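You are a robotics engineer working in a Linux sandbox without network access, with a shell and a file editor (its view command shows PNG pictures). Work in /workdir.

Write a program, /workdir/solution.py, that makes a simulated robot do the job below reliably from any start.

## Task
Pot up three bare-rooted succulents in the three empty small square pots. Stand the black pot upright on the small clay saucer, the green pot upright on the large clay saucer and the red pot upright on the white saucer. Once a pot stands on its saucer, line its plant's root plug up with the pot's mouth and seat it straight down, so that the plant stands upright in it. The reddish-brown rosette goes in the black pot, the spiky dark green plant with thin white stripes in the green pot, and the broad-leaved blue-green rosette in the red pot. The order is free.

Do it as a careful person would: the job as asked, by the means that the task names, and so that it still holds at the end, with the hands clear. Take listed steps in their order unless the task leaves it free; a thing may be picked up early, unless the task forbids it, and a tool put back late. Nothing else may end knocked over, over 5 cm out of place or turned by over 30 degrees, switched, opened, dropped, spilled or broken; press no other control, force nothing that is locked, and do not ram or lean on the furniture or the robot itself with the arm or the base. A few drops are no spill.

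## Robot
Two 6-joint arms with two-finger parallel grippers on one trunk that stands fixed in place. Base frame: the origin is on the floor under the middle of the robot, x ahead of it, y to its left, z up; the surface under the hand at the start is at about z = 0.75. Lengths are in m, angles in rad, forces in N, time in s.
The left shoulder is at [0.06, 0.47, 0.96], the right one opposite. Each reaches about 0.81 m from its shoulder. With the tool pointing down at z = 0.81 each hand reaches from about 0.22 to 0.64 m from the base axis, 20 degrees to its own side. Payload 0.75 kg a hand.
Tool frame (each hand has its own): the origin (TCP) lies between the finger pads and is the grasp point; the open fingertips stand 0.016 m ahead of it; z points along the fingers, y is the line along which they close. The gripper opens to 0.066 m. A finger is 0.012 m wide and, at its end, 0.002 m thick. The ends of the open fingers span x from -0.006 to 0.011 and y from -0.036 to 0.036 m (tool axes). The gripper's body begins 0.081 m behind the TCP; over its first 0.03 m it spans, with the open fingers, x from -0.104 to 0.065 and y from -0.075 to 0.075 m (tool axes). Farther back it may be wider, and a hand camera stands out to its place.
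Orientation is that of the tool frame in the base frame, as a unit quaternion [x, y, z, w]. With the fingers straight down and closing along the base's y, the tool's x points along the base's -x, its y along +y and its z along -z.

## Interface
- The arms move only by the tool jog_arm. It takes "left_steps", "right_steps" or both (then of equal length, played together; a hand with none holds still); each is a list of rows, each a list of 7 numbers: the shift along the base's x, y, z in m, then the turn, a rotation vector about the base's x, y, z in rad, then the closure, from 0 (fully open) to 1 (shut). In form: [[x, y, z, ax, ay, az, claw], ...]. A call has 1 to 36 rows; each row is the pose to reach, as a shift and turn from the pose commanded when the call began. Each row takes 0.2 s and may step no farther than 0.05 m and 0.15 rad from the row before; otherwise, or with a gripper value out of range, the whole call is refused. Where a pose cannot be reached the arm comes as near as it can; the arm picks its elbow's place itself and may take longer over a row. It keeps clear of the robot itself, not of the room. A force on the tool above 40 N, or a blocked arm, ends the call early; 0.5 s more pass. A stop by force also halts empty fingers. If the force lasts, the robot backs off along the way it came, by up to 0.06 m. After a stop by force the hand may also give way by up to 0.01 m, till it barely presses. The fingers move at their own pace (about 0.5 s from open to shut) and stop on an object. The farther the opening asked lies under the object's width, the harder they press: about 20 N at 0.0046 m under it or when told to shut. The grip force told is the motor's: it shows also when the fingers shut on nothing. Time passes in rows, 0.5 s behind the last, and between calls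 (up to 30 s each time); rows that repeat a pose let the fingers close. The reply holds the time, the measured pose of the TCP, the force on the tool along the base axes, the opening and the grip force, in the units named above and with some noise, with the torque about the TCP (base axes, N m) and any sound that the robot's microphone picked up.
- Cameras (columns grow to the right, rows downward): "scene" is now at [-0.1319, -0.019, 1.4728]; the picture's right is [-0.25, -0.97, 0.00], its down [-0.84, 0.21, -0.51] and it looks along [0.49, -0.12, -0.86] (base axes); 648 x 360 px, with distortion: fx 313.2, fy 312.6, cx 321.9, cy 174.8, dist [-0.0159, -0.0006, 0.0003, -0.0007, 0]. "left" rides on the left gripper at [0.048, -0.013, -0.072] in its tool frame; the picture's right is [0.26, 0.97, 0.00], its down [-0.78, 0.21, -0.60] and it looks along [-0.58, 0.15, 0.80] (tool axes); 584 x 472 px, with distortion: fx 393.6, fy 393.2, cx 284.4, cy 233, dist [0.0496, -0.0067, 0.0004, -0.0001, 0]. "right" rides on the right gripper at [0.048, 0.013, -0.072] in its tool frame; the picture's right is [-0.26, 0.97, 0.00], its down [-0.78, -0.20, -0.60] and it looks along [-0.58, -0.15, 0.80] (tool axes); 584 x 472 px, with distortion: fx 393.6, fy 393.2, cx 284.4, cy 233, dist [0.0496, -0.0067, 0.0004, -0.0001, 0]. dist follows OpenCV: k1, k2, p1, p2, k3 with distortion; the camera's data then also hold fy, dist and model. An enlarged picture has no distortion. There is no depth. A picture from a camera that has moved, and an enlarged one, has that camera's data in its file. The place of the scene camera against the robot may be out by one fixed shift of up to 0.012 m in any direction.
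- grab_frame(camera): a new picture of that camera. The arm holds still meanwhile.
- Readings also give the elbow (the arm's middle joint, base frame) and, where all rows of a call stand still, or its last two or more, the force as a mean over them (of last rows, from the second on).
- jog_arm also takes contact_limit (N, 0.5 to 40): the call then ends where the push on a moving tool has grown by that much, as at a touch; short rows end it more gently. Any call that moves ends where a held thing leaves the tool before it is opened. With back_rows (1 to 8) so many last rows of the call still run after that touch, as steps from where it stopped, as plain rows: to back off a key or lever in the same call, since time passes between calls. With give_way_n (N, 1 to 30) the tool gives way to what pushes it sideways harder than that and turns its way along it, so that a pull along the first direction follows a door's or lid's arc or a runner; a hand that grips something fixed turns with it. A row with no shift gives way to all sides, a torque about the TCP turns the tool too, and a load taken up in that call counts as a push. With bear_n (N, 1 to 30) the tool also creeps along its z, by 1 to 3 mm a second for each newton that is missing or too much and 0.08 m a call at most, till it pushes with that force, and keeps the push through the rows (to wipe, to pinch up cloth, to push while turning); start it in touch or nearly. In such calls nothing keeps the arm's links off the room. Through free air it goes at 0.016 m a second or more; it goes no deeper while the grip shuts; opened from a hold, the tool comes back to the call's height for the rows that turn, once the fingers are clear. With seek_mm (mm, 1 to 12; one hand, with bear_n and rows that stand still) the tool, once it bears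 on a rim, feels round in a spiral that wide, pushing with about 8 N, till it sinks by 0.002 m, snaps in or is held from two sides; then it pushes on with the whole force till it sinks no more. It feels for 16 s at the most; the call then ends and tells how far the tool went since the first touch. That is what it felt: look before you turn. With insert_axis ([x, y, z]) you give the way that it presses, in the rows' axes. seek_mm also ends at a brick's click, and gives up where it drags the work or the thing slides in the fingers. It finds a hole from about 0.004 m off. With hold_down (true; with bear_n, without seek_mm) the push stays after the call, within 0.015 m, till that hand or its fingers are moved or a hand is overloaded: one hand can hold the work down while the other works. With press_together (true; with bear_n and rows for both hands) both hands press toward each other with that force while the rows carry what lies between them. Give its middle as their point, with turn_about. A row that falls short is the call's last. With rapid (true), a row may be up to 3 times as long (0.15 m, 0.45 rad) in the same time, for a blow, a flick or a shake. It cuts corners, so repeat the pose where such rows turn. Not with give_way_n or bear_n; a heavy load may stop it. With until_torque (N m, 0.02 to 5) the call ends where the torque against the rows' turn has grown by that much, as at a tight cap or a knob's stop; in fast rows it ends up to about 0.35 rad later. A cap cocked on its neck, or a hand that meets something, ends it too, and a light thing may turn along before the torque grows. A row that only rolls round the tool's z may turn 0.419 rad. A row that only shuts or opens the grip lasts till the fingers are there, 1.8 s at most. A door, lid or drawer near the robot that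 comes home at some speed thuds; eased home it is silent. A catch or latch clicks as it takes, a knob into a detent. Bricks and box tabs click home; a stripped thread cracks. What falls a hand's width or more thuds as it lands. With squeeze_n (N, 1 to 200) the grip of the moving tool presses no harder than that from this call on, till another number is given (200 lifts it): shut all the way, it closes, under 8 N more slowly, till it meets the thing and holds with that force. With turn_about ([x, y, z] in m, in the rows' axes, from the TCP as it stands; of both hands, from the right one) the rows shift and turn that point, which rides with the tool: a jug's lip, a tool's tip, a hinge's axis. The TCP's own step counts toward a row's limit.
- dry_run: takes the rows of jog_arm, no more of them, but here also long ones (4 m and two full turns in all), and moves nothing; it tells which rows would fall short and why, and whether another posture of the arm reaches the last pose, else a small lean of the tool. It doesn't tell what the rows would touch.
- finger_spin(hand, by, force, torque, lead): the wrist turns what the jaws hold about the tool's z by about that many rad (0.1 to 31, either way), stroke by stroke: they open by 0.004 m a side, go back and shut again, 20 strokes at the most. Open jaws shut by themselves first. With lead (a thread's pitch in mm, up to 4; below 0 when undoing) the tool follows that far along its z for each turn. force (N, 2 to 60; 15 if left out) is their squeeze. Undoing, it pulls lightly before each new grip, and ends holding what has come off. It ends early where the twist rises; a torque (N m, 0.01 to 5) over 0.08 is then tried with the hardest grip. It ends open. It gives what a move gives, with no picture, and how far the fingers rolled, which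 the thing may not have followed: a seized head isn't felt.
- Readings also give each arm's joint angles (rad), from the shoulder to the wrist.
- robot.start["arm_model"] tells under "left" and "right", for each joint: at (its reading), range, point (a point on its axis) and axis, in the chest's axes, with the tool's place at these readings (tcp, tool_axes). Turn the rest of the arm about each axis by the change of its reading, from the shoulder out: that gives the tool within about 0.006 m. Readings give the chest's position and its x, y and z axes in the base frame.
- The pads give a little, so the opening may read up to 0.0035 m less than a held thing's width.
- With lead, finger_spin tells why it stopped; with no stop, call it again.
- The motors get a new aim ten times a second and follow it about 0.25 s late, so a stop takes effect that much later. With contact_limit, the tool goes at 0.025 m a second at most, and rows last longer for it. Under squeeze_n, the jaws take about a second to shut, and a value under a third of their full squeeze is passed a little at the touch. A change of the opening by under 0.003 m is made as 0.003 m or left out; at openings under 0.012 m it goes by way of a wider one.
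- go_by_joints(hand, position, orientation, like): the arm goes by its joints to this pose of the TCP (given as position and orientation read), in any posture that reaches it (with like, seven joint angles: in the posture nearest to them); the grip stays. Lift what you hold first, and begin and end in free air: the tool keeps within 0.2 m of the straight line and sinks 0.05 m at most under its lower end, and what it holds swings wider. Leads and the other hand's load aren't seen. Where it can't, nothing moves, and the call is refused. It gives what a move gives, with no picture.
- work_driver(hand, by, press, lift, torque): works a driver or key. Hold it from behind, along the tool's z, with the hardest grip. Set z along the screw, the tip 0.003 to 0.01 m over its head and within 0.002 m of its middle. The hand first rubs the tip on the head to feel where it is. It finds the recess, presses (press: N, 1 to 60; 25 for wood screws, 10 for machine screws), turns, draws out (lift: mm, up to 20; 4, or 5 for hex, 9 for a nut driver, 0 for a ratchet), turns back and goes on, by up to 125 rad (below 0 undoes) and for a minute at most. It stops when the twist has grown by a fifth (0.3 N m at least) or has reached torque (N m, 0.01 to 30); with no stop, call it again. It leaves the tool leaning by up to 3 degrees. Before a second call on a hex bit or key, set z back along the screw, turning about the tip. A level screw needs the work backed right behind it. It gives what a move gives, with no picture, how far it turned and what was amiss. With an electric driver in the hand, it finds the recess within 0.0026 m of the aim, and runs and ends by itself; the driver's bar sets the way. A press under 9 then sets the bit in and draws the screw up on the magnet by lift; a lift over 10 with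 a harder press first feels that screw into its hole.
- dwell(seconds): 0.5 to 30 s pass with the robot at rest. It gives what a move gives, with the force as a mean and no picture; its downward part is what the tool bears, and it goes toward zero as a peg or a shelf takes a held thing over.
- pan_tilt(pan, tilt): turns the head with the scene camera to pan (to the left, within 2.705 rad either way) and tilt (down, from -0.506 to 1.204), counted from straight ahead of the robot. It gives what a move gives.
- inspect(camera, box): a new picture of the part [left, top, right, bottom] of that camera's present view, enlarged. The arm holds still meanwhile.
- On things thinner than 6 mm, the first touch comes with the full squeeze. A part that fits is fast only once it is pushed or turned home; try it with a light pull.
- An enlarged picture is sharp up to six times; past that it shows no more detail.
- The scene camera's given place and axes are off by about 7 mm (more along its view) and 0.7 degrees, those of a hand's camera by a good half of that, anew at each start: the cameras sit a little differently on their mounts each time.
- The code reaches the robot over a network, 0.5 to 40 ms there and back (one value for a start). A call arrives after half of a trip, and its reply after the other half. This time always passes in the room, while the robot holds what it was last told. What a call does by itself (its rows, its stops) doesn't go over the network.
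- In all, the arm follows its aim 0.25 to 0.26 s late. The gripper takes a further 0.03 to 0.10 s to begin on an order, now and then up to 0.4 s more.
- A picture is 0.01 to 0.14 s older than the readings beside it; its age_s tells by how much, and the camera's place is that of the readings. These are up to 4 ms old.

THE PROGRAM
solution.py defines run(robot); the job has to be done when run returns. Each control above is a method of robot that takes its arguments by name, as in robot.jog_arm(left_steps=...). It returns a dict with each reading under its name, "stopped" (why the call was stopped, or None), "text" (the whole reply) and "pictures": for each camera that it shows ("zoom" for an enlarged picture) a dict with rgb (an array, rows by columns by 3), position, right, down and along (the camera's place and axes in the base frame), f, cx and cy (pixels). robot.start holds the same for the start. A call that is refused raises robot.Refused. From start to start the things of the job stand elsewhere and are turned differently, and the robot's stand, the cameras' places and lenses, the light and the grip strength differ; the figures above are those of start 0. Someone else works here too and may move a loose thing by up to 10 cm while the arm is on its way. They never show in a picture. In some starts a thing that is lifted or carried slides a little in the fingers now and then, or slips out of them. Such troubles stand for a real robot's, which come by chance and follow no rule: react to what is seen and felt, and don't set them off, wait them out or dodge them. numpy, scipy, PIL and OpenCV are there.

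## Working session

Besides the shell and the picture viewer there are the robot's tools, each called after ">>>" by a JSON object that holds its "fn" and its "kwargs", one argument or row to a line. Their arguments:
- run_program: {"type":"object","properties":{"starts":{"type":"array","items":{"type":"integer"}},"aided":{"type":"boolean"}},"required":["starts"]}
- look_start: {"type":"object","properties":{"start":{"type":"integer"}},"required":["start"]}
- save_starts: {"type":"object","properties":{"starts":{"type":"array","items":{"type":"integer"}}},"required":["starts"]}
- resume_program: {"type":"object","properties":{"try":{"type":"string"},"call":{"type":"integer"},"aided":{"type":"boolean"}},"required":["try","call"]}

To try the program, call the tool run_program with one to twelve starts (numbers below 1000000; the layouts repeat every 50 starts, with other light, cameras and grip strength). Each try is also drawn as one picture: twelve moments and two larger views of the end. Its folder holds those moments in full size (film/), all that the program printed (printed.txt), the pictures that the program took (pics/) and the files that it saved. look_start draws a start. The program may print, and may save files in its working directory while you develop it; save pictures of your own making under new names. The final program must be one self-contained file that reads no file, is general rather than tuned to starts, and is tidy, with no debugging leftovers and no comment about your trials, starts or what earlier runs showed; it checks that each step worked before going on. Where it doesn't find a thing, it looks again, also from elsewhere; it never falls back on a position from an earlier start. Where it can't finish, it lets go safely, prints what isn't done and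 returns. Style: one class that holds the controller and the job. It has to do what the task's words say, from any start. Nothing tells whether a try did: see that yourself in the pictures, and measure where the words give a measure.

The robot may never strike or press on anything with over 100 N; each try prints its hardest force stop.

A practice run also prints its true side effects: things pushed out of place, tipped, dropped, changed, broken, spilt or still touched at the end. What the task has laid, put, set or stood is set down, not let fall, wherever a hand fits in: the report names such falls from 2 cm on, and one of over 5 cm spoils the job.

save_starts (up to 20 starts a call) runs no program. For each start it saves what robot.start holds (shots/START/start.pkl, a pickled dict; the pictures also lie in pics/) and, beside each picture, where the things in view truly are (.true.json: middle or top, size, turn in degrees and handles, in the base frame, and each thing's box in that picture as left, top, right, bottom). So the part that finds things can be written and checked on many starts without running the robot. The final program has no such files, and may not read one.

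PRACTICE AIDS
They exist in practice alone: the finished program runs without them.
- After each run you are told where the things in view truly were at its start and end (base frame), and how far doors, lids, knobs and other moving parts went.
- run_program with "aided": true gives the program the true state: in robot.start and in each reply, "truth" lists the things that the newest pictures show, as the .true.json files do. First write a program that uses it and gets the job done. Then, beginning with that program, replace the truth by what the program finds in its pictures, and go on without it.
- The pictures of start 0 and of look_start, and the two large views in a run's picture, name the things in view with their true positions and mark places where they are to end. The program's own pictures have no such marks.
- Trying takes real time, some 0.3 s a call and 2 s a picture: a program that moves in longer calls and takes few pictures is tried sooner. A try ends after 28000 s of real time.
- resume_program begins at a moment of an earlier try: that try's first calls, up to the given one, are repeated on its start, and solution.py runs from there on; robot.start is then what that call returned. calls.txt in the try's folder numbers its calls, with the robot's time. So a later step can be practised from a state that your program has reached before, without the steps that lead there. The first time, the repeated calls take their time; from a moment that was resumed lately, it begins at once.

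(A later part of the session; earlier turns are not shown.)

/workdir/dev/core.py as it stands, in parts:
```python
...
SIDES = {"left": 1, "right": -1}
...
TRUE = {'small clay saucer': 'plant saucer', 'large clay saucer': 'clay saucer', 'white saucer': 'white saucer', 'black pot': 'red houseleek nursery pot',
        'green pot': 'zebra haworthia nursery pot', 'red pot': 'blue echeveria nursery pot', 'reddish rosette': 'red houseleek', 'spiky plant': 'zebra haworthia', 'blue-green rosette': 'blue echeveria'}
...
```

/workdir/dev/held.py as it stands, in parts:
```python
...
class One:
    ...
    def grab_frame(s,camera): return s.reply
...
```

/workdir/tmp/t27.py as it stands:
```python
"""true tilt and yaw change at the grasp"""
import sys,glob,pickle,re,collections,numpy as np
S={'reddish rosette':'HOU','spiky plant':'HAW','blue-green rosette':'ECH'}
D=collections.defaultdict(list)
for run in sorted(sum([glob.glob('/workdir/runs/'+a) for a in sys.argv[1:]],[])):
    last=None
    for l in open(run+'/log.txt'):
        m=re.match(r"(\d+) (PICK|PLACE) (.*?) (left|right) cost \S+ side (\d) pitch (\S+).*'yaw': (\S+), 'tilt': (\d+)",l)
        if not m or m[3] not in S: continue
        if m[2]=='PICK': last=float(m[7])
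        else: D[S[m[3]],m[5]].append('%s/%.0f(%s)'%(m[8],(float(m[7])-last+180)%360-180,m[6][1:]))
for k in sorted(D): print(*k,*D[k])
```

>>> {"fn": "run_program", "kwargs": {
  "starts": [101,104,105,108,112,117,118,119,122,127,128],
  "aided": true
}}

```text
start 101: the program ran to its end; ended at 404 s after 237 calls; force stops 0; side effects: none; picture: runs/032_start101/film.png
truly, at the start (base frame, m): red houseleek nursery pot middle [0.435, 0.073, 0.779], turned 113.0 degrees; pot saucer top [0.491, 0.184, 0.758], turned -14.0 degrees; zebra haworthia nursery pot middle [0.347, -0.112, 0.779], turned -100.0 degrees; clay saucer top [0.51, -0.05, 0.758], turned -90.0 degrees; blue echeveria nursery pot middle [0.417, -0.448, 0.779], turned -150.0 degrees; saucer top [0.521, -0.243, 0.754], turned 94.0 degrees; red houseleek middle [0.5, 0.337, 0.793], turned 133.0 degrees; pot spare top [0.435, 0.073, 0.753], turned 113.0 degrees; zebra haworthia middle [0.352, 0.04, 0.803], turned -104.0 degrees; pot spare top [0.347, -0.112, 0.753], turned -100.0 degrees; blue echeveria middle [0.354, -0.256, 0.797], turned 18.0 degrees; pot red top [0.417, -0.448, 0.753], turned -150.0 degrees; plant saucer middle [0.491, 0.184, 0.76], turned -14.0 degrees; white saucer middle [0.521, -0.243, 0.761], turned 94.0 degrees; clay saucer middle [0.51, -0.05, 0.764], turned -90.0 degrees; metal scoop middle [0.645, 0.25, 0.771], turned 82.0 degrees
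truly, at the end (base frame, m): red houseleek nursery pot middle [0.491, 0.181, 0.787], turned 55.0 degrees; zebra haworthia nursery pot middle [0.51, -0.051, 0.787], turned -49.0 degrees; clay saucer top [0.51, -0.05, 0.758], turned -90.0 degrees; blue echeveria nursery pot middle [0.519, -0.242, 0.783], turned -154.0 degrees; saucer top [0.521, -0.243, 0.754], turned 94.0 degrees; red houseleek middle [0.493, 0.181, 0.804], turned 55.0 degrees; pot spare top [0.491, 0.181, 0.761], turned 55.0 degrees; zebra haworthia middle [0.508, -0.051, 0.814], turned -139.0 degrees; pot spare top [0.51, -0.051, 0.761], turned -49.0 degrees; blue echeveria middle [0.522, -0.246, 0.804], turned 26.0 degrees; pot red top [0.519, -0.242, 0.757], turned -154.0 degrees; white saucer middle [0.521, -0.243, 0.761], turned 94.0 degrees; plant saucer middle [0.491, 0.184, 0.76], turned -14.0 degrees; watering jug middle [0.685, 0.535, 0.822], turned 110.0 degrees
truly, parts that move: plant mister trigger turns from 0 (shut) to 20 (open) degrees: -0 at the start, -0 to -0 on the way, -0 at the end

start 104: the program ran to its end; ended at 392 s after 220 calls; force stops 0; side effects: none; picture: runs/032_start104/film.png
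truly, at the start (base frame, m): red houseleek nursery pot middle [0.283, 0.076, 0.779], turned 20.0 degrees; pot saucer top [0.412, 0.138, 0.758], turned -85.0 degrees; zebra haworthia nursery pot middle [0.272, -0.105, 0.779], turned -81.0 degrees; clay saucer top [0.433, -0.07, 0.758], turned 115.0 degrees; blue echeveria nursery pot middle [0.353, -0.452, 0.779], turned -70.0 degrees; saucer top [0.395, -0.288, 0.754], turned -91.0 degrees; red houseleek middle [0.288, 0.31, 0.793], turned 74.0 degrees; pot spare top [0.283, 0.076, 0.753], turned 20.0 degrees; zebra haworthia middle [0.268, -0.018, 0.803], turned -94.0 degrees; blue echeveria middle [0.251, -0.207, 0.797], turned 175.0 degrees; pot red top [0.353, -0.452, 0.753], turned -70.0 degrees; plant saucer middle [0.412, 0.138, 0.76], turned -85.0 degrees; clay saucer middle [0.433, -0.07, 0.764], turned 115.0 degrees; white saucer middle [0.395, -0.288, 0.761], turned -91.0 degrees; metal scoop middle [0.545, 0.2, 0.771], turned 82.0 degrees; potting mix tub middle [0.625, -0.015, 0.785], turned -90.0 degrees
truly, at the end (base frame, m): red houseleek nursery pot middle [0.408, 0.139, 0.787], turned 48.0 degrees; pot saucer top [0.412, 0.138, 0.758], turned -85.0 degrees; zebra haworthia nursery pot middle [0.434, -0.066, 0.787], turned -137.0 degrees; clay saucer top [0.433, -0.07, 0.758], turned 115.0 degrees; blue echeveria nursery pot middle [0.394, -0.287, 0.783], turned -66.0 degrees; saucer top [0.395, -0.288, 0.754], turned -91.0 degrees; red houseleek middle [0.41, 0.138, 0.804], turned 46.0 degrees; pot spare top [0.408, 0.139, 0.761], turned 48.0 degrees; zebra haworthia middle [0.436, -0.068, 0.814], turned -47.0 degrees; blue echeveria middle [0.398, -0.29, 0.804], turned 24.0 degrees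; pot red top [0.394, -0.287, 0.757], turned -66.0 degrees; white saucer middle [0.395, -0.288, 0.761], turned -91.0 degrees; watering jug middle [0.585, 0.485, 0.822], turned 110.0 degrees; green echeveria middle [0.655, -0.281, 0.801], turned -89.0 degrees; plant saucer middle [0.412, 0.138, 0.76], turned -85.0 degrees; metal scoop middle [0.545, 0.2, 0.771], turned 82.0 degrees
truly, parts that move: plant mister trigger turns from 0 (shut) to 20 (open) degrees: -0 at the start, -0 to -0 on the way, -0 at the end

start 105: the program ran to its end; ended at 367 s after 221 calls; force stops 0; side effects: none; picture: runs/032_start105/film.png
truly, at the start (base frame, m): red houseleek nursery pot middle [0.248, 0.324, 0.779], turned 62.0 degrees; pot saucer top [0.401, 0.34, 0.758], turned 113.0 degrees; zebra haworthia nursery pot middle [0.273, -0.031, 0.779], turned 88.0 degrees; clay saucer top [0.45, 0.05, 0.758], turned -12.0 degrees; blue echeveria nursery pot middle [0.342, -0.373, 0.779], turned -7.0 degrees; saucer top [0.444, -0.19, 0.754], turned -14.0 degrees; red houseleek middle [0.265, 0.421, 0.793], turned 163.0 degrees; pot spare top [0.248, 0.324, 0.753], turned 62.0 degrees; zebra haworthia middle [0.294, 0.106, 0.803], turned -62.0 degrees; blue echeveria middle [0.272, -0.14, 0.797], turned 6.0 degrees; pot red top [0.342, -0.373, 0.753], turned -7.0 degrees; white saucer middle [0.444, -0.19, 0.761], turned -14.0 degrees; clay saucer middle [0.45, 0.05, 0.764], turned -12.0 degrees; plant saucer middle [0.401, 0.34, 0.76], turned 113.0 degrees; metal scoop middle [0.545, 0.3, 0.771], turned 82.0 degrees; green echeveria middle [0.655, -0.181, 0.801], turned -89.0 degrees
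truly, at the end (base frame, m): red houseleek nursery pot middle [0.399, 0.34, 0.787], turned -20.0 degrees; pot saucer top [0.401, 0.34, 0.758], turned 113.0 degrees; zebra haworthia nursery pot middle [0.447, 0.052, 0.787], turned 135.0 degrees; clay saucer top [0.45, 0.05, 0.758], turned -12.0 degrees; blue echeveria nursery pot middle [0.444, -0.189, 0.783], turned 36.0 degrees; saucer top [0.444, -0.19, 0.754], turned -14.0 degrees; red houseleek middle [0.4, 0.34, 0.804], turned 70.0 degrees; pot spare top [0.399, 0.34, 0.761], turned -20.0 degrees; zebra haworthia middle [0.445, 0.051, 0.814], turned -135.0 degrees; pot spare top [0.447, 0.052, 0.761], turned 135.0 degrees; blue echeveria middle [0.448, -0.192, 0.804], turned 36.0 degrees; pot red top [0.444, -0.189, 0.757], turned 36.0 degrees; plant saucer middle [0.401, 0.34, 0.76], turned 113.0 degrees; watering jug middle [0.585, 0.585, 0.822], turned 110.0 degrees; metal scoop middle [0.545, 0.3, 0.771], turned 82.0 degrees; white saucer middle [0.444, -0.19, 0.761], turned -14.0 degrees
truly, parts that move: plant mister trigger turns from 0 (shut) to 20 (open) degrees: -0 at the start, -0 to -0 on the way, -0 at the end

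start 108: the program ran to its end; ended at 495 s after 268 calls; force stops 0; side effects: pot black tipped; crassula cream tipped; crassula green tipped; spilled 11 ml or g; something was spilt; picture: runs/032_start108/film.png
truly, at the start (base frame, m): red houseleek nursery pot middle [0.353, 0.151, 0.779], turned -101.0 degrees; pot saucer top [0.49, 0.248, 0.758], turned -87.0 degrees; zebra haworthia nursery pot middle [0.375, -0.089, 0.779], turned 133.0 degrees; clay saucer top [0.538, -0.012, 0.758], turned -16.0 degrees; blue echeveria nursery pot middle [0.379, -0.39, 0.779], turned -82.0 degrees; saucer top [0.561, -0.305, 0.754], turned -118.0 degrees; red houseleek middle [0.354, 0.306, 0.793], turned -145.0 degrees; pot spare top [0.353, 0.151, 0.753], turned -101.0 degrees; zebra haworthia middle [0.375, 0.05, 0.803], turned 30.0 degrees; pot spare top [0.375, -0.089, 0.753], turned 133.0 degrees; blue echeveria middle [0.353, -0.211, 0.797], turned -43.0 degrees; pot red top [0.379, -0.39, 0.753], turned -82.0 degrees; white saucer middle [0.561, -0.305, 0.761], turned -118.0 degrees; clay saucer middle [0.538, -0.012, 0.764], turned -16.0 degrees; plant saucer middle [0.49, 0.248, 0.76], turned -87.0 degrees; metal scoop middle [0.645, 0.25, 0.771], turned 82.0 degrees
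truly, at the end (base frame, m): red houseleek nursery pot middle [0.486, 0.248, 0.787], turned -28.0 degrees; pot saucer top [0.49, 0.248, 0.758], turned -87.0 degrees; zebra haworthia nursery pot middle [0.554, 0.001, 0.781], turned 45.0 degrees; clay saucer top [0.538, -0.012, 0.758], turned -16.0 degrees; blue echeveria nursery pot middle [0.558, -0.303, 0.783], turned -76.0 degrees; saucer top [0.561, -0.305, 0.754], turned -118.0 degrees; red houseleek middle [0.484, 0.248, 0.804], turned -118.0 degrees; pot spare top [0.486, 0.248, 0.761], turned -28.0 degrees; zebra haworthia middle [0.585, 0.027, 0.787], turned -47.0 degrees; pot spare top [0.536, -0.017, 0.778], turned 45.0 degrees; blue echeveria middle [0.561, -0.307, 0.804], turned 14.0 degrees; pot red top [0.558, -0.303, 0.757], turned -76.0 degrees; plant saucer middle [0.49, 0.248, 0.76], turned -87.0 degrees; white saucer middle [0.561, -0.305, 0.761], turned -118.0 degrees; watering jug middle [0.685, 0.535, 0.822], turned 110.0 degrees
truly, parts that move: plant mister trigger turns from 0 (shut) to 20 (open) degrees: -0 at the start, -0 to -0 on the way, -0 at the end
Setback: the green pot is not where it should be
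Not done: the green pot does not stand in the large clay saucer
Not done: the spiky plant does not stand in the green pot

start 112: the program ran to its end; ended at 773 s after 408 calls; force stops 0; side effects: none; picture: runs/032_start112/film.png
truly, at the start (base frame, m): red houseleek nursery pot middle [0.383, 0.156, 0.779], turned 178.0 degrees; pot saucer top [0.489, 0.199, 0.758], turned 176.0 degrees; zebra haworthia nursery pot middle [0.374, -0.018, 0.779], turned 115.0 degrees; clay saucer top [0.551, 0.04, 0.758], turned 173.0 degrees; blue echeveria nursery pot middle [0.359, -0.289, 0.779], turned -72.0 degrees; saucer top [0.532, -0.149, 0.754], turned 179.0 degrees; red houseleek middle [0.448, 0.418, 0.793], turned -174.0 degrees; pot spare top [0.383, 0.156, 0.753], turned 178.0 degrees; zebra haworthia middle [0.372, 0.081, 0.803], turned 4.0 degrees; pot spare top [0.374, -0.018, 0.753], turned 115.0 degrees; blue echeveria middle [0.36, -0.131, 0.797], turned 174.0 degrees; pot red top [0.359, -0.289, 0.753], turned -72.0 degrees; plant saucer middle [0.489, 0.199, 0.76], turned 176.0 degrees; white saucer middle [0.532, -0.149, 0.761], turned 179.0 degrees; clay saucer middle [0.551, 0.04, 0.764], turned 173.0 degrees
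truly, at the end (base frame, m): red houseleek nursery pot middle [0.486, 0.2, 0.787], turned -120.0 degrees; pot saucer top [0.489, 0.199, 0.758], turned 176.0 degrees; zebra haworthia nursery pot middle [0.553, 0.04, 0.787], turned 50.0 degrees; clay saucer top [0.551, 0.04, 0.758], turned 173.0 degrees; blue echeveria nursery pot middle [0.53, -0.148, 0.783], turned -153.0 degrees; saucer top [0.532, -0.149, 0.754], turned 179.0 degrees; red houseleek middle [0.488, 0.2, 0.804], turned 60.0 degrees; pot spare top [0.486, 0.2, 0.761], turned -120.0 degrees; zebra haworthia middle [0.554, 0.042, 0.814], turned 50.0 degrees; pot spare top [0.553, 0.04, 0.761], turned 50.0 degrees; blue echeveria middle [0.525, -0.145, 0.804], turned -154.0 degrees; pot red top [0.53, -0.148, 0.757], turned -153.0 degrees; plant saucer middle [0.489, 0.199, 0.76], turned 176.0 degrees; metal scoop middle [0.645, 0.3, 0.771], turned 82.0 degrees; watering jug middle [0.685, 0.585, 0.822], turned 110.0 degrees

start 117: the program ran to its end; ended at 367 s after 206 calls; force stops 0; side effects: none; picture: runs/032_start117/film.png
truly, at the start (base frame, m): red houseleek nursery pot middle [0.366, 0.202, 0.779], turned -160.0 degrees; pot saucer top [0.42, 0.305, 0.758], turned -9.0 degrees; zebra haworthia nursery pot middle [0.246, -0.043, 0.779], turned 13.0 degrees; clay saucer top [0.452, 0.062, 0.758], turned 90.0 degrees; blue echeveria nursery pot middle [0.259, -0.26, 0.779], turned -120.0 degrees; saucer top [0.435, -0.212, 0.754], turned -12.0 degrees; red houseleek middle [0.272, 0.305, 0.793], turned 25.0 degrees; pot spare top [0.366, 0.202, 0.753], turned -160.0 degrees; zebra haworthia middle [0.306, 0.058, 0.803], turned 52.0 degrees; blue echeveria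 middle [0.25, -0.151, 0.797], turned -65.0 degrees; pot red top [0.259, -0.26, 0.753], turned -120.0 degrees; white saucer middle [0.435, -0.212, 0.761], turned -12.0 degrees; clay saucer middle [0.452, 0.062, 0.764], turned 90.0 degrees; plant saucer middle [0.42, 0.305, 0.76], turned -9.0 degrees; green echeveria middle [0.655, -0.181, 0.801], turned -89.0 degrees; metal scoop middle [0.545, 0.3, 0.771], turned 82.0 degrees
truly, at the end (base frame, m): red houseleek nursery pot middle [0.419, 0.304, 0.787], turned -115.0 degrees; pot saucer top [0.42, 0.305, 0.758], turned -9.0 degrees; zebra haworthia nursery pot middle [0.451, 0.062, 0.787], turned 44.0 degrees; clay saucer top [0.452, 0.062, 0.758], turned 90.0 degrees; blue echeveria nursery pot middle [0.436, -0.211, 0.783], turned -146.0 degrees; saucer top [0.435, -0.212, 0.754], turned -12.0 degrees; red houseleek middle [0.42, 0.305, 0.804], turned 65.0 degrees; pot spare top [0.419, 0.304, 0.761], turned -115.0 degrees; zebra haworthia middle [0.452, 0.064, 0.814], turned 44.0 degrees; pot spare top [0.451, 0.062, 0.761], turned 44.0 degrees; blue echeveria middle [0.44, -0.214, 0.804], turned 34.0 degrees; pot red top [0.436, -0.211, 0.757], turned -146.0 degrees; plant saucer middle [0.42, 0.305, 0.76], turned -9.0 degrees; watering jug middle [0.585, 0.585, 0.822], turned 110.0 degrees; metal scoop middle [0.545, 0.3, 0.771], turned 82.0 degrees; white saucer middle [0.435, -0.212, 0.761], turned -12.0 degrees
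truly, parts that move: plant mister trigger turns from 0 (shut) to 20 (open) degrees: -0 at the start, -0 to -0 on the way, -0 at the end

start 118: the program ran to its end; ended at 471 s after 259 calls; force stops 0; side effects: none; picture: runs/032_start118/film.png
truly, at the start (base frame, m): red houseleek nursery pot middle [0.284, 0.122, 0.779], turned 84.0 degrees; pot saucer top [0.4, 0.251, 0.758], turned 108.0 degrees; zebra haworthia nursery pot middle [0.276, -0.188, 0.779], turned -101.0 degrees; clay saucer top [0.437, -0.02, 0.758], turned -178.0 degrees; blue echeveria nursery pot middle [0.326, -0.419, 0.779], turned -3.0 degrees; saucer top [0.435, -0.22, 0.754], turned -178.0 degrees; red houseleek middle [0.254, 0.205, 0.793], turned 110.0 degrees; zebra haworthia middle [0.304, -0.006, 0.803], turned -156.0 degrees; pot spare top [0.276, -0.188, 0.753], turned -101.0 degrees; blue echeveria middle [0.283, -0.31, 0.797], turned 113.0 degrees; pot red top [0.326, -0.419, 0.753], turned -3.0 degrees; clay saucer middle [0.437, -0.02, 0.764], turned -178.0 degrees; white saucer middle [0.435, -0.22, 0.761], turned -178.0 degrees; plant saucer middle [0.4, 0.251, 0.76], turned 108.0 degrees; metal scoop middle [0.545, 0.25, 0.771], turned 82.0 degrees; potting mix tub middle [0.625, 0.035, 0.785], turned -90.0 degrees
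truly, at the end (base frame, m): red houseleek nursery pot middle [0.402, 0.249, 0.787], turned 145.0 degrees; pot saucer top [0.4, 0.251, 0.758], turned 108.0 degrees; zebra haworthia nursery pot middle [0.444, -0.012, 0.786], turned -42.0 degrees; clay saucer top [0.437, -0.02, 0.758], turned -178.0 degrees; blue echeveria nursery pot middle [0.436, -0.219, 0.783], turned -58.0 degrees; saucer top [0.435, -0.22, 0.754], turned -178.0 degrees; red houseleek middle [0.404, 0.249, 0.804], turned 55.0 degrees; pot spare top [0.402, 0.249, 0.761], turned 145.0 degrees; zebra haworthia middle [0.426, -0.03, 0.793], turned 138.0 degrees; pot spare top [0.461, 0.006, 0.778], turned -42.0 degrees; blue echeveria middle [0.44, -0.221, 0.804], turned 34.0 degrees; pot red top [0.436, -0.219, 0.757], turned -58.0 degrees; plant saucer middle [0.4, 0.251, 0.76], turned 108.0 degrees; watering jug middle [0.585, 0.535, 0.822], turned 110.0 degrees; white saucer middle [0.435, -0.22, 0.761], turned -178.0 degrees; metal scoop middle [0.545, 0.25, 0.771], turned 82.0 degrees
Not done: the green pot does not stand in the large clay saucer
Not done: the spiky plant does not stand in the green pot

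start 119: the program ran to its end; ended at 410 s after 238 calls; force stops 0; side effects: none; picture: runs/032_start119/film.png
truly, at the start (base frame, m): red houseleek nursery pot middle [0.406, 0.182, 0.779], turned 178.0 degrees; pot saucer top [0.521, 0.194, 0.758], turned -87.0 degrees; zebra haworthia nursery pot middle [0.387, -0.058, 0.779], turned 6.0 degrees; clay saucer top [0.532, 0.017, 0.758], turned -21.0 degrees; blue echeveria nursery pot middle [0.466, -0.332, 0.779], turned -177.0 degrees; saucer top [0.51, -0.2, 0.754], turned -90.0 degrees; red houseleek middle [0.425, 0.337, 0.793], turned -10.0 degrees; pot spare top [0.406, 0.182, 0.753], turned 178.0 degrees; zebra haworthia middle [0.35, 0.055, 0.803], turned 103.0 degrees; pot spare top [0.387, -0.058, 0.753], turned 6.0 degrees; blue echeveria middle [0.359, -0.287, 0.797], turned -170.0 degrees; pot red top [0.466, -0.332, 0.753], turned -177.0 degrees; white saucer middle [0.51, -0.2, 0.761], turned -90.0 degrees; clay saucer middle [0.532, 0.017, 0.764], turned -21.0 degrees; plant saucer middle [0.521, 0.194, 0.76], turned -87.0 degrees; green echeveria middle [0.755, -0.181, 0.801], turned -89.0 degrees
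truly, at the end (base frame, m): red houseleek nursery pot middle [0.517, 0.195, 0.787], turned -120.0 degrees; pot saucer top [0.521, 0.194, 0.758], turned -87.0 degrees; zebra haworthia nursery pot middle [0.514, 0.035, 0.784], turned -44.0 degrees; clay saucer top [0.532, 0.017, 0.758], turned -21.0 degrees; blue echeveria nursery pot middle [0.511, -0.203, 0.783], turned -144.0 degrees; saucer top [0.51, -0.2, 0.754], turned -90.0 degrees; red houseleek middle [0.518, 0.195, 0.804], turned 60.0 degrees; pot spare top [0.517, 0.195, 0.761], turned -120.0 degrees; zebra haworthia middle [0.497, 0.056, 0.79], turned 45.0 degrees; pot spare top [0.532, 0.017, 0.778], turned -44.0 degrees; blue echeveria middle [0.507, -0.202, 0.804], turned -144.0 degrees; pot red top [0.511, -0.203, 0.757], turned -144.0 degrees; white saucer middle [0.51, -0.2, 0.761], turned -90.0 degrees; plant saucer middle [0.521, 0.194, 0.76], turned -87.0 degrees; metal scoop middle [0.645, 0.3, 0.771], turned 82.0 degrees; watering jug middle [0.685, 0.585, 0.822], turned 110.0 degrees
Not done: the green pot does not stand in the large clay saucer
Not done: the spiky plant does not stand in the green pot

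start 122: the program ran to its end; ended at 1494 s after 451 calls; force stops 0; side effects: pot red tipped; string of tears tipped; pot black tipped; crassula cream tipped; pot spare tipped; spilled 8 ml or g; picture: runs/032_start122/film.png
truly, at the start (base frame, m): red houseleek nursery pot middle [0.347, 0.167, 0.779], turned 36.0 degrees; pot saucer top [0.511, 0.288, 0.758], turned 121.0 degrees; zebra haworthia nursery pot middle [0.396, -0.044, 0.779], turned -179.0 degrees; clay saucer top [0.512, -0.029, 0.758], turned -1.0 degrees; blue echeveria nursery pot middle [0.352, -0.299, 0.779], turned -45.0 degrees; saucer top [0.563, -0.266, 0.754], turned 159.0 degrees; red houseleek middle [0.376, 0.372, 0.793], turned 142.0 degrees; pot spare top [0.347, 0.167, 0.753], turned 36.0 degrees; zebra haworthia middle [0.379, 0.052, 0.803], turned -5.0 degrees; pot spare top [0.396, -0.044, 0.753], turned -179.0 degrees; blue echeveria middle [0.358, -0.184, 0.797], turned 70.0 degrees; pot red top [0.352, -0.299, 0.753], turned -45.0 degrees; clay saucer middle [0.512, -0.029, 0.764], turned -1.0 degrees; plant saucer middle [0.511, 0.288, 0.76], turned 121.0 degrees; white saucer middle [0.563, -0.266, 0.761], turned 159.0 degrees; metal scoop middle [0.645, 0.25, 0.771], turned 82.0 degrees
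truly, at the end (base frame, m): red houseleek nursery pot middle [0.503, 0.292, 0.784], turned 65.0 degrees; pot saucer top [0.511, 0.288, 0.758], turned 121.0 degrees; zebra haworthia nursery pot middle [0.509, -0.03, 0.787], turned 133.0 degrees; clay saucer top [0.512, -0.029, 0.758], turned -1.0 degrees; blue echeveria nursery pot middle [0.561, -0.262, 0.783], turned -160.0 degrees; saucer top [0.565, -0.265, 0.754], turned 159.0 degrees; red houseleek middle [0.519, 0.286, 0.784], turned 65.0 degrees; pot spare top [0.479, 0.303, 0.779], turned 65.0 degrees; zebra haworthia middle [0.509, -0.032, 0.814], turned -47.0 degrees; pot spare top [0.509, -0.03, 0.761], turned 133.0 degrees; blue echeveria middle [0.564, -0.265, 0.804], turned 19.0 degrees; pot red top [0.561, -0.262, 0.757], turned -160.0 degrees; plant saucer middle [0.511, 0.288, 0.76], turned 121.0 degrees; white saucer middle [0.565, -0.265, 0.761], turned 159.0 degrees; watering jug middle [0.685, 0.535, 0.822], turned 110.0 degrees
truly, parts that move: plant mister trigger turns from 0 (shut) to 20 (open) degrees: -0 at the start, -0 to -0 on the way, -0 at the end
Setback: the blue-green rosette is not where it should be
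Setback: the controller broke the call off; the robot may have moved
Setback: the controller broke the call off; the robot may have moved
Setback: the controller broke the call off; the robot may have moved
Not done: the black pot does not stand in the small clay saucer
Not done: the reddish rosette does not stand in the black pot

start 127: the program ran to its end; ended at 580 s after 267 calls; force stops 0; side effects: none; picture: runs/032_start127/film.png
truly, at the start (base frame, m): red houseleek nursery pot middle [0.298, 0.211, 0.779], turned 51.0 degrees; pot saucer top [0.402, 0.255, 0.758], turned 94.0 degrees; zebra haworthia nursery pot middle [0.272, -0.024, 0.779], turned -68.0 degrees; clay saucer top [0.42, -0.006, 0.758], turned -94.0 degrees; blue echeveria nursery pot middle [0.261, -0.352, 0.779], turned -56.0 degrees; saucer top [0.463, -0.274, 0.754], turned -123.0 degrees; red houseleek middle [0.362, 0.411, 0.793], turned -33.0 degrees; pot spare top [0.298, 0.211, 0.753], turned 51.0 degrees; zebra haworthia middle [0.28, 0.088, 0.803], turned -49.0 degrees; blue echeveria middle [0.247, -0.159, 0.797], turned -106.0 degrees; pot red top [0.261, -0.352, 0.753], turned -56.0 degrees; clay saucer middle [0.42, -0.006, 0.764], turned -94.0 degrees; plant saucer middle [0.402, 0.255, 0.76], turned 94.0 degrees; metal scoop middle [0.545, 0.3, 0.771], turned 82.0 degrees; potting mix tub middle [0.625, 0.085, 0.785], turned -90.0 degrees; white saucer middle [0.463, -0.274, 0.761], turned -123.0 degrees
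truly, at the end (base frame, m): red houseleek nursery pot middle [0.402, 0.256, 0.787], turned 60.0 degrees; pot saucer top [0.402, 0.255, 0.758], turned 94.0 degrees; zebra haworthia nursery pot middle [0.414, -0.005, 0.787], turned -142.0 degrees; blue echeveria nursery pot middle [0.462, -0.269, 0.783], turned -153.0 degrees; saucer top [0.463, -0.274, 0.754], turned -123.0 degrees; red houseleek middle [0.405, 0.257, 0.804], turned 59.0 degrees; pot spare top [0.402, 0.256, 0.761], turned 60.0 degrees; zebra haworthia middle [0.417, -0.004, 0.814], turned 37.0 degrees; blue echeveria middle [0.459, -0.266, 0.804], turned -154.0 degrees; pot red top [0.462, -0.269, 0.757], turned -153.0 degrees; plant saucer middle [0.402, 0.255, 0.76], turned 94.0 degrees; metal scoop middle [0.545, 0.3, 0.771], turned 82.0 degrees; white saucer middle [0.463, -0.274, 0.761], turned -123.0 degrees; spoon middle [0.622, 0.3, 0.759], turned -84.0 degrees; plant mister trigger middle [0.715, 0.361, 0.93], turned to -0.0 degrees (shut 0.0, open 20.0); clay saucer middle [0.42, -0.006, 0.764], turned -94.0 degrees
truly, parts that move: plant mister trigger turns from 0 (shut) to 20 (open) degrees: -0 at the start, -0 to -0 on the way, -0 at the end
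Setback: the black pot is not where it should be

start 128: the program ran to its end; ended at 443 s after 247 calls; force stops 0; side effects: none; picture: runs/032_start128/film.png
truly, at the start (base frame, m): red houseleek nursery pot middle [0.248, 0.19, 0.779], turned 6.0 degrees; pot saucer top [0.396, 0.291, 0.758], turned 28.0 degrees; zebra haworthia nursery pot middle [0.273, -0.063, 0.779], turned -39.0 degrees; clay saucer top [0.433, 0.033, 0.758], turned -69.0 degrees; blue echeveria nursery pot middle [0.27, -0.349, 0.779], turned 136.0 degrees; saucer top [0.452, -0.212, 0.754], turned -162.0 degrees; red houseleek middle [0.241, 0.411, 0.793], turned 7.0 degrees; pot spare top [0.248, 0.19, 0.753], turned 6.0 degrees; zebra haworthia middle [0.263, 0.107, 0.803], turned 66.0 degrees; blue echeveria middle [0.264, -0.205, 0.797], turned -38.0 degrees; pot red top [0.27, -0.349, 0.753], turned 136.0 degrees; clay saucer middle [0.433, 0.033, 0.764], turned -69.0 degrees; plant saucer middle [0.396, 0.291, 0.76], turned 28.0 degrees; metal scoop middle [0.545, 0.3, 0.771], turned 82.0 degrees; potting mix tub middle [0.625, 0.085, 0.785], turned -90.0 degrees; white saucer middle [0.452, -0.212, 0.761], turned -162.0 degrees
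truly, at the end (base frame, m): red houseleek nursery pot middle [0.395, 0.289, 0.787], turned 151.0 degrees; pot saucer top [0.396, 0.291, 0.758], turned 28.0 degrees; zebra haworthia nursery pot middle [0.43, 0.034, 0.787], turned -49.0 degrees; blue echeveria nursery pot middle [0.45, -0.212, 0.783], turned 34.0 degrees; saucer top [0.452, -0.212, 0.754], turned -162.0 degrees; red houseleek middle [0.398, 0.29, 0.804], turned 61.0 degrees; pot spare top [0.395, 0.289, 0.761], turned 151.0 degrees; zebra haworthia middle [0.433, 0.035, 0.814], turned 41.0 degrees; pot spare top [0.43, 0.034, 0.761], turned -49.0 degrees; blue echeveria middle [0.454, -0.215, 0.804], turned 35.0 degrees; pot red top [0.45, -0.212, 0.757], turned 34.0 degrees; plant saucer middle [0.396, 0.291, 0.76], turned 28.0 degrees; watering jug middle [0.585, 0.585, 0.822], turned 110.0 degrees; metal scoop middle [0.545, 0.3, 0.771], turned 82.0 degrees; white saucer middle [0.452, -0.212, 0.761], turned -162.0 degrees; plant mister trigger middle [0.715, 0.361, 0.93], turned to -0.0 degrees (shut 0.0, open 20.0)
truly, parts that move: plant mister trigger turns from 0 (shut) to 20 (open) degrees: -0 at the start, -0 to -0 on the way, -0 at the end
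Setback: the black pot is not where it should be
```

```bash
cd /workdir && export OMP_NUM_THREADS=1 && python3 tmp/t20.py '03[12]*' HOU HAW ECH | cut -c1-140; python3 tmp/t27.py '03[12]*'; for r in 108 122; do grep -E "PICK|PLACE|BACKOUT" runs/032_start$r/log.txt | sed 's/{.*//' ; cat runs/032_start$r/printed.txt; done
```

```text
29 HOU s3 p0.05 w45 drop 20 tilt  1 | insert   0   0   0 |   0   0  -1 |   0   0   0 end tilt 0  estdrop 19.1 tips 1.7
01 HOU s3 p0.05 w45 drop 20 tilt  5 | insert   0  -3  -4 |  -1   1   2 |   0   0   0 end tilt 0  estdrop 22.2 tips 2.6
04 HOU s3 p0.05 w46 drop 19 tilt  1 | insert   0   0   0 |  -3   0   1 |   0   0   0 end tilt 0  estdrop 18.8 tips 3.2
05 HOU s3 p0.05 w46 drop 18 tilt  0 | insert   0   0   0 |   0   0   0 |   0   0   0 end tilt 0  estdrop 16.5 tips 2.6
08 HOU s1 p0.05 w45 drop 18 tilt  1 | insert   0   0   0 |   0   0   0 |   0   0   0 end tilt 0  estdrop 18.4 tips 1.9
12 HOU s3 p0.05 w46 drop 20 tilt  1 | insert   0   0   0 |  -1   0   0 |   0   0   0 end tilt 0  estdrop 19.4 tips 2.4
17 HOU s3 p0.05 w46 drop 19 tilt  1 | insert   0   0   0 |  -1  -1  -1 |   0   0   0 end tilt 0  estdrop 18.5 tips 2.8
18 HOU s3 p0.05 w46 drop 20 tilt  4 | insert   4  -3  -3 |  -1   1  -2 |   0   0   0 end tilt 0  estdrop 21.9 tips 4.2
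19 HOU s3 p0.25 w45 drop 19 tilt  0 | insert   0   1   0 |  -1   0   0 |   0   0   0 end tilt 0  estdrop 18.1 tips 3.1
22 HOU s3 p0.05 w45 drop 35 tilt  1 | insert   0   0   0 |  -7   2  -5 |   0   0   0 end tilt 80  estdrop 19.9 tips 3.3
27 HOU s3 p0.05 w45 drop 24 tilt  1 | insert   0   0   0 |   0   0   0 |   0   0   0 end tilt 0  estdrop 20.1 tips 2.2
28 HOU s3 p0.05 w46 drop 18 tilt  1 | insert   0   0   0 |   0  -1   1 |   0   0   0 end tilt 0  estdrop 19.3 tips 4.5
29 HAW s3 p0.45 w41 drop 26 tilt  1 | insert  -1  -1   0 |   1   2  -1 |   0   0   0 end tilt 0  estdrop 27.7 tips 4.8
01 HAW s1 p0.75 w42 drop 25 tilt  2 | insert  -1   1   0 |   2  -1   0 |   0   0   0 end tilt 0  estdrop 26.8 tips 5.0
04 HAW s1 p0.45 w41 drop 23 tilt  0 | insert   0   0   0 |   1   4  -2 |   0   0   0 end tilt 0  estdrop 22.9 tips 1.5
05 HAW s1 p0.45 w41 drop 25 tilt  1 | insert   0   0   0 |  -1   1   0 |   0   0   0 end tilt 0  estdrop 24.9 tips 2.7
08 HAW s1 p0.60 w41 drop 37 tilt  2 | insert   0   0   0 |  16  14   2 |   0   0   0 end tilt 80  estdrop 25.7 tips 4.1
12 HAW s3 p0.60 w42 drop 24 tilt  2 | insert  -1   0   0 |   2   0   0 |   0   0   0 end tilt 0  estdrop 25.1 tips 3.5
17 HAW s3 p0.45 w42 drop 22 tilt  2 | insert   0   0   0 |   1  -1  -1 |   0   0   0 end tilt 0  estdrop 21.5 tips 3.2
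18 HAW s3 p0.45 w42 drop 34 tilt  1 | insert   0   0   0 |   8   9   0 |   0   0   0 end tilt 73  estdrop 22.0 tips 2.3
19 HAW s3 p0.60 w42 drop 37 tilt  2 | insert   0   0   0 | -15  18   2 |   0   0   0 end tilt 77  estdrop 24.8 tips 4.6
22 HAW s1 p0.45 w41 drop 27 tilt  1 | insert   0  -1   0 |   0   0   0 |   0   0   0 end tilt 0  estdrop 28.8 tips 5.6
27 HAW s3 p0.45 w42 drop 10 tilt  8 | insert  -5   1 -13 |   1  -1   0 |   0   0   0 end tilt 0  estdrop 15.7 tips 3.6
28 HAW s3 p0.45 w42 drop 20 tilt  2 | insert   0   0   0 |   0   1   0 |   0   0   0 end tilt 0  estdrop 20.3 tips 1.3
29 ECH s2 p0.05 w47 drop 25 tilt  1 | insert   0   0   0 |   0   0   0 |   0   0   0 end tilt 0  estdrop 23.9 tips 2.6
01 ECH s0 p0.05 w48 drop 21 tilt  1 | insert   0   0   0 |   0   1   1 |   0   0   0 end tilt 0  estdrop 20.7 tips 2.4
04 ECH s0 p0.05 w47 drop 21 tilt  2 | insert   0   0   0 |   0  -1  -4 |   0   0   0 end tilt 0  estdrop 20.2 tips 2.0
05 ECH s0 p0.05 w48 drop 21 tilt  1 | insert   0   0   0 |   0   1   0 |   0   0   0 end tilt 0  estdrop 19.3 tips 2.5
08 ECH s0 p0.05 w46 drop 24 tilt  2 | insert   0   0  -1 |   0   1  -2 |   0   0   0 end tilt 0  estdrop 22.3 tips 2.0
12 ECH s2 p0.25 w40 drop 19 tilt  2 | insert   0   0   0 |   0   1  -3 |   0   0   0 end tilt 0  estdrop 18.5 tips 4.1
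17 ECH s0 p0.05 w48 drop 21 tilt  1 | insert   0   0   0 |   0   0   0 |   0   0   0 end tilt 0  estdrop 20.3 tips 3.4
18 ECH s0 p0.05 w49 drop 18 tilt  2 | insert   0   0   0 |   2  -1  -1 |   0   0   0 end tilt 0  estdrop 17.1 tips 1.9
19 ECH s2 p0.05 w47 drop 18 tilt  8 | insert  -3   6   1 |   5  -9   5 |   0   0   0 end tilt 0  estdrop 20.9 tips 2.9
22 ECH s0 p0.05 w46 drop 24 tilt  2 | insert   0   0   0 |  -3   2   0 |   0   0   0 end tilt 0  estdrop 24.0 tips 3.2
27 ECH s2 p0.05 w47 drop 16 tilt  8 | insert  -3   5   0 |   2  -2   2 |   0   0   0 end tilt 0  estdrop 23.1 tips 4.3
28 ECH s0 p0.05 w48 drop 19 tilt  2 | insert   0   0   0 |  -1   1   2 |   0   0   0 end tilt 0  estdrop 19.2 tips 1.7
ECH 0 5/0(.05) 5/0(.05) 4/0(.05) 6/-1(.05) 4/0(.05) 2/0(.05) 6/0(.05) 3/0(.05)
ECH 2 8/-1(.05) 8/0(.25) 6/-3(.05) 6/-1(.05)
HAW 1 0/0(.75) 2/2(.45) 2/2(.45) 0/-1(.60) 2/3(.45)
HAW 3 0/0(.45) 0/0(.60) 0/0(.45) 1/0(.45) 0/1(.60) 0/1(.45) 0/0(.45)
HOU 1 0/0(.05)
HOU 3 1/-1(.05) 1/-1(.05) 1/-1(.05) 0/0(.05) 0/-2(.05) 0/1(.05) 0/0(.05) 1/0(.25) 0/-1(.05) 0/-1(.05) 0/0(.05)
15 PICK black pot left cost 0.14 side 2 pitch 0.05 rel yaw -54 
27 PLACE black pot left cost 0.14 side 2 pitch 0.05 rel yaw -53 
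44 PLACED black pot left cost 0.14 side 2 pitch 0.05 rel yaw -0 
49 PICK red pot right cost 0.24 side 0 pitch 0.05 rel yaw -6 
61 PLACE red pot right cost 0.24 side 0 pitch 0.05 rel yaw -4 
74 PLACED red pot right cost 0.24 side 0 pitch 0.05 rel yaw -0 
78 PICK blue-green rosette right cost 0.26 side 0 pitch 0.05 rel yaw -84 
92 PLACE blue-green rosette right cost 0.26 side 0 pitch 0.05 rel yaw -84 
113 PLACED blue-green rosette right cost 0.26 side 0 pitch 0.05 rel yaw -1 
117 PICK reddish rosette left cost 0.27 side 1 pitch 0.05 rel yaw -26 
133 PLACE reddish rosette left cost 0.27 side 1 pitch 0.05 rel yaw -26 
152 PLACED reddish rosette left cost 0.27 side 1 pitch 0.05 rel yaw -1 
156 PICK green pot right cost 1.10 side 1 pitch 0.60 rel yaw 84 
174 PLACE green pot right cost 1.10 side 1 pitch 0.60 rel yaw 85 
191 PLACED green pot right cost 1.10 side 1 pitch 0.60 rel yaw 0 
198 PICK spiky plant right cost 1.47 side 1 pitch 0.60 rel yaw 62 
213 PLACE spiky plant right cost 1.47 side 1 pitch 0.60 rel yaw 60 
234 PLACED spiky plant right cost 1.47 side 1 pitch 0.60 rel yaw -0 
249 PICK green pot left cost 10.88 side 0 pitch 0.85 rel yaw -177 
253 BACKOUT green pot left cost 10.88 side 0 pitch 0.85 rel yaw -177 
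Setback: the green pot is not where it should be
Not done: the green pot does not stand in the large clay saucer
Not done: the spiky plant does not stand in the green pot
27 PICK black pot left cost 0.10 side 3 pitch 0.05 rel yaw -9 
39 PLACE black pot left cost 0.10 side 3 pitch 0.05 rel yaw -12 
53 PLACED black pot left cost 0.10 side 3 pitch 0.05 rel yaw 0 
57 PICK reddish rosette left cost 0.20 side 3 pitch 0.05 rel yaw 67 
69 PLACE reddish rosette left cost 0.20 side 3 pitch 0.05 rel yaw 67 
85 PLACED reddish rosette left cost 0.20 side 3 pitch 0.05 rel yaw 1 
125 PICK red pot right cost 0.29 side 1 pitch 0.25 rel yaw 104 
137 PLACE red pot right cost 0.29 side 1 pitch 0.25 rel yaw 106 
153 PLACED red pot right cost 0.29 side 1 pitch 0.25 rel yaw -0 
185 PICK blue-green rosette right cost 0.33 side 0 pitch 0.25 rel yaw 26 
189 BACKOUT blue-green rosette right cost 0.33 side 0 pitch 0.25 rel yaw 26 
264 PICK blue-green rosette right cost 0.36 side 0 pitch 0.05 rel yaw 31 
275 PLACE blue-green rosette right cost 0.36 side 0 pitch 0.05 rel yaw 31 
290 PLACED blue-green rosette right cost 0.36 side 0 pitch 0.05 rel yaw -1 
336 PICK green pot right cost 1.11 side 1 pitch 0.45 rel yaw 39 
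348 PLACE green pot right cost 1.11 side 1 pitch 0.45 rel yaw 41 
362 PLACED green pot right cost 1.11 side 1 pitch 0.45 rel yaw 0 
392 PICK spiky plant right cost 0.80 side 1 pitch 0.45 rel yaw 27 
404 PLACE spiky plant right cost 0.80 side 1 pitch 0.45 rel yaw 29 
420 PLACED spiky plant right cost 0.80 side 1 pitch 0.45 rel yaw -1 
Setback: the blue-green rosette is not where it should be
Setback: the controller broke the call off; the robot may have moved
Setback: the controller broke the call off; the robot may have moved
Setback: the controller broke the call off; the robot may have moved
Not done: the black pot does not stand in the small clay saucer
Not done: the reddish rosette does not stand in the black pot
```

```bash
cd /workdir && for r in 108 118 119 122; do grep -E "RELEASE" runs/032_start$r/log.txt | grep -v "nursery" | sed "s/'size.*'yaw'//" | cut -c1-170; done; cat > dev/x7.py <<'E'
def run(robot):
    hand = min(SIDES, key=lambda h: robot.start[h + '_gripper_width']); w0 = robot.start[hand + '_gripper_width']
    P = min((t for t in robot.start['truth'] if t['name'] in list(TRUE.values())[6:] and 'centre' in t), key=lambda t: np.linalg.norm(np.subtract(t['centre'], robot.start[hand + '_position'])))['name']
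    def show(tag, r):
        T = {t['name']: t for t in r['truth'] if 'centre' in t}
        print(tag, '%.1f' % (r[hand + '_gripper_width']*1e3), r[hand + '_finger_force'], np.array(r[hand + '_position'])*1e3, *[(np.array(T[n]['centre'])*1e3, T[n]['yaw'], T[n]['tilt']) for n in (P, P + ' nursery pot') if n in T])
    show('start', robot.start); robot.grab_frame(camera=hand)
    for w in (w0 + .003, w0 + .006, w0 + .010, .060, .066):
        r = robot.jog_arm(**{hand + '_steps': [[0]*6 + [1 - w/.066]]*3}); show('%.0f' % (w*1e3), r)
E
python3 dev/mk.py dev/x7.py
```

```text
111 RELEASE {'name': 'blue echeveria', 'centre': [0.561, -0.308, 0.829], : 15.0, 'tilt': 2, 'foot_top_z': [0.781, 0.877], 'call': 110} estdrop 22.3 tips 2.0
150 RELEASE {'name': 'red houseleek', 'centre': [0.485, 0.247, 0.823], : -119.0, 'tilt': 1, 'foot_top_z': [0.779, 0.867], 'call': 149} estdrop 18.4 tips 1.9
232 RELEASE {'name': 'zebra haworthia', 'centre': [0.539, -0.015, 0.839], : -47.0, 'tilt': 2, 'foot_top_z': [0.785, 0.894], 'call': 231} estdrop 25.7 tips 4.1
94 RELEASE {'name': 'red houseleek', 'centre': [0.401, 0.249, 0.827], : 57.0, 'tilt': 4, 'foot_top_z': [0.781, 0.873], 'call': 93} estdrop 21.9 tips 4.2
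157 RELEASE {'name': 'blue echeveria', 'centre': [0.44, -0.221, 0.823], : 32.0, 'tilt': 2, 'foot_top_z': [0.775, 0.872], 'call': 156} estdrop 17.1 tips 1.9
224 RELEASE {'name': 'zebra haworthia', 'centre': [0.435, -0.02, 0.837], : 138.0, 'tilt': 1, 'foot_top_z': [0.783, 0.891], 'call': 223} estdrop 22.0 tips 2.3
120 RELEASE {'name': 'red houseleek', 'centre': [0.518, 0.195, 0.823], : 60.0, 'tilt': 0, 'foot_top_z': [0.78, 0.867], 'call': 119} estdrop 18.1 tips 3.1
151 RELEASE {'name': 'blue echeveria', 'centre': [0.502, -0.195, 0.826], : -148.0, 'tilt': 8, 'foot_top_z': [0.775, 0.877], 'call': 150} estdrop 20.9 tips 2.9
218 RELEASE {'name': 'zebra haworthia', 'centre': [0.532, 0.018, 0.839], : 43.0, 'tilt': 2, 'foot_top_z': [0.785, 0.894], 'call': 217} estdrop 24.8 tips 4.6
83 RELEASE {'name': 'red houseleek', 'centre': [0.513, 0.291, 0.827], : 71.0, 'tilt': 1, 'foot_top_z': [0.784, 0.871], 'call': 82} estdrop 19.9 tips 3.3
288 RELEASE {'name': 'blue echeveria', 'centre': [0.567, -0.267, 0.83], : 22.0, 'tilt': 2, 'foot_top_z': [0.781, 0.879], 'call': 287} estdrop 24.0 tips 3.2
418 RELEASE {'name': 'zebra haworthia', 'centre': [0.51, -0.031, 0.842], : -47.0, 'tilt': 1, 'foot_top_z': [0.788, 0.896], 'call': 417} estdrop 28.8 tips 5.6
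```

>>> {"fn": "resume_program", "kwargs": {
  "try": "032_start122",
  "call": 83,
  "aided": true
}}

```text
start 122: the program ran to its end; ended at 135 s after 6 calls; force stops 0; side effects: none; picture: runs/033_start122/film.png
truly, at the start (base frame, m): red houseleek nursery pot middle [0.347, 0.167, 0.779], turned 36.0 degrees; pot saucer top [0.511, 0.288, 0.758], turned 121.0 degrees; zebra haworthia nursery pot middle [0.396, -0.044, 0.779], turned -179.0 degrees; clay saucer top [0.512, -0.029, 0.758], turned -1.0 degrees; blue echeveria nursery pot middle [0.352, -0.299, 0.779], turned -45.0 degrees; saucer top [0.563, -0.266, 0.754], turned 159.0 degrees; red houseleek middle [0.376, 0.372, 0.793], turned 142.0 degrees; pot spare top [0.347, 0.167, 0.753], turned 36.0 degrees; zebra haworthia middle [0.379, 0.052, 0.803], turned -5.0 degrees; pot spare top [0.396, -0.044, 0.753], turned -179.0 degrees; blue echeveria middle [0.358, -0.184, 0.797], turned 70.0 degrees; pot red top [0.352, -0.299, 0.753], turned -45.0 degrees; clay saucer middle [0.512, -0.029, 0.764], turned -1.0 degrees; plant saucer middle [0.511, 0.288, 0.76], turned 121.0 degrees; white saucer middle [0.563, -0.266, 0.761], turned 159.0 degrees; metal scoop middle [0.645, 0.25, 0.771], turned 82.0 degrees
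truly, at the end (base frame, m): red houseleek nursery pot middle [0.498, 0.293, 0.787], turned 68.0 degrees; pot saucer top [0.511, 0.288, 0.758], turned 121.0 degrees; zebra haworthia nursery pot middle [0.396, -0.044, 0.779], turned -179.0 degrees; clay saucer top [0.512, -0.029, 0.758], turned -1.0 degrees; blue echeveria nursery pot middle [0.352, -0.299, 0.779], turned -45.0 degrees; saucer top [0.563, -0.266, 0.754], turned 159.0 degrees; red houseleek middle [0.499, 0.295, 0.804], turned 66.0 degrees; pot spare top [0.498, 0.293, 0.761], turned 68.0 degrees; zebra haworthia middle [0.379, 0.052, 0.803], turned -5.0 degrees; pot spare top [0.396, -0.044, 0.753], turned -179.0 degrees; blue echeveria middle [0.358, -0.184, 0.797], turned 70.0 degrees; pot red top [0.352, -0.299, 0.753], turned -45.0 degrees; plant saucer middle [0.511, 0.288, 0.76], turned 121.0 degrees; metal scoop middle [0.645, 0.25, 0.771], turned 82.0 degrees; spoon middle [0.722, 0.25, 0.759], turned -84.0 degrees; watering jug middle [0.685, 0.535, 0.822], turned 110.0 degrees
start 45.1 17.1 [514.3 293.8 837.5] (array([513., 291., 827.]), 71.0, 1) (array([510., 290., 787.]), 70.0, 0)
48 48.4 0.3 [514.2 293.7 837.1] (array([513., 292., 806.]), 72.0, 10) (array([506., 291., 790.]), 72.0, 9)
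51 51.4 0.2 [514.1 293.1 836. ] (array([499., 295., 804.]), 66.0, 0) (array([498., 293., 787.]), 68.0, 0)
55 55.4 0.1 [513.9 293.5 835.6] (array([499., 295., 804.]), 66.0, 0) (array([498., 293., 787.]), 68.0, 0)
60 60.4 0.0 [513.7 293.6 835.4] (array([499., 295., 804.]), 66.0, 0) (array([498., 293., 787.]), 68.0, 0)
66 66.0 0.2 [513.5 293.7 835.1] (array([499., 295., 804.]), 66.0, 0) (array([498., 293., 787.]), 68.0, 0)
```

>>> {"fn": "resume_program", "kwargs": {
  "try": "032_start119",
  "call": 218,
  "aided": true
}}

```text
start 119: the program ran to its end; ended at 387 s after 6 calls; force stops 0; side effects: none; picture: runs/034_start119/film.png
truly, at the start (base frame, m): red houseleek nursery pot middle [0.406, 0.182, 0.779], turned 178.0 degrees; pot saucer top [0.521, 0.194, 0.758], turned -87.0 degrees; zebra haworthia nursery pot middle [0.387, -0.058, 0.779], turned 6.0 degrees; clay saucer top [0.532, 0.017, 0.758], turned -21.0 degrees; blue echeveria nursery pot middle [0.466, -0.332, 0.779], turned -177.0 degrees; saucer top [0.51, -0.2, 0.754], turned -90.0 degrees; red houseleek middle [0.425, 0.337, 0.793], turned -10.0 degrees; pot spare top [0.406, 0.182, 0.753], turned 178.0 degrees; zebra haworthia middle [0.35, 0.055, 0.803], turned 103.0 degrees; pot spare top [0.387, -0.058, 0.753], turned 6.0 degrees; blue echeveria middle [0.359, -0.287, 0.797], turned -170.0 degrees; pot red top [0.466, -0.332, 0.753], turned -177.0 degrees; white saucer middle [0.51, -0.2, 0.761], turned -90.0 degrees; clay saucer middle [0.532, 0.017, 0.764], turned -21.0 degrees; plant saucer middle [0.521, 0.194, 0.76], turned -87.0 degrees; green echeveria middle [0.755, -0.181, 0.801], turned -89.0 degrees
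truly, at the end (base frame, m): red houseleek nursery pot middle [0.517, 0.195, 0.787], turned -120.0 degrees; pot saucer top [0.521, 0.194, 0.758], turned -87.0 degrees; zebra haworthia nursery pot middle [0.527, 0.017, 0.787], turned -47.0 degrees; clay saucer top [0.532, 0.017, 0.758], turned -21.0 degrees; blue echeveria nursery pot middle [0.511, -0.203, 0.783], turned -144.0 degrees; saucer top [0.51, -0.2, 0.754], turned -90.0 degrees; red houseleek middle [0.518, 0.195, 0.804], turned 60.0 degrees; pot spare top [0.517, 0.195, 0.761], turned -120.0 degrees; zebra haworthia middle [0.529, 0.019, 0.814], turned 41.0 degrees; pot spare top [0.527, 0.017, 0.761], turned -47.0 degrees; blue echeveria middle [0.507, -0.202, 0.804], turned -144.0 degrees; pot red top [0.511, -0.203, 0.757], turned -144.0 degrees; clay saucer middle [0.532, 0.017, 0.764], turned -21.0 degrees; plant saucer middle [0.521, 0.194, 0.76], turned -87.0 degrees; potting mix tub middle [0.725, 0.085, 0.785], turned -90.0 degrees; white saucer middle [0.51, -0.2, 0.761], turned -90.0 degrees
start 41.5 18.4 [526.6  29.7 840.2] (array([532.,  18., 839.]), 43.0, 2) (array([529.,  17., 787.]), -46.0, 0)
45 44.6 0.2 [527.   29.6 840. ] (array([529.,  19., 814.]), 41.0, 0) (array([527.,  17., 787.]), -47.0, 0)
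48 47.5 0.1 [526.5  29.9 838.5] (array([529.,  19., 814.]), 41.0, 0) (array([527.,  17., 787.]), -47.0, 0)
52 51.6 0.0 [526.3  30.3 838.1] (array([529.,  19., 814.]), 41.0, 0) (array([527.,  17., 787.]), -47.0, 0)
60 59.5 0.1 [526.5  30.1 836.7] (array([529.,  19., 814.]), 41.0, 0) (array([527.,  17., 787.]), -47.0, 0)
66 65.5 0.1 [525.5  30.8 836.2] (array([529.,  19., 814.]), 41.0, 0) (array([527.,  17., 787.]), -47.0, 0)
```

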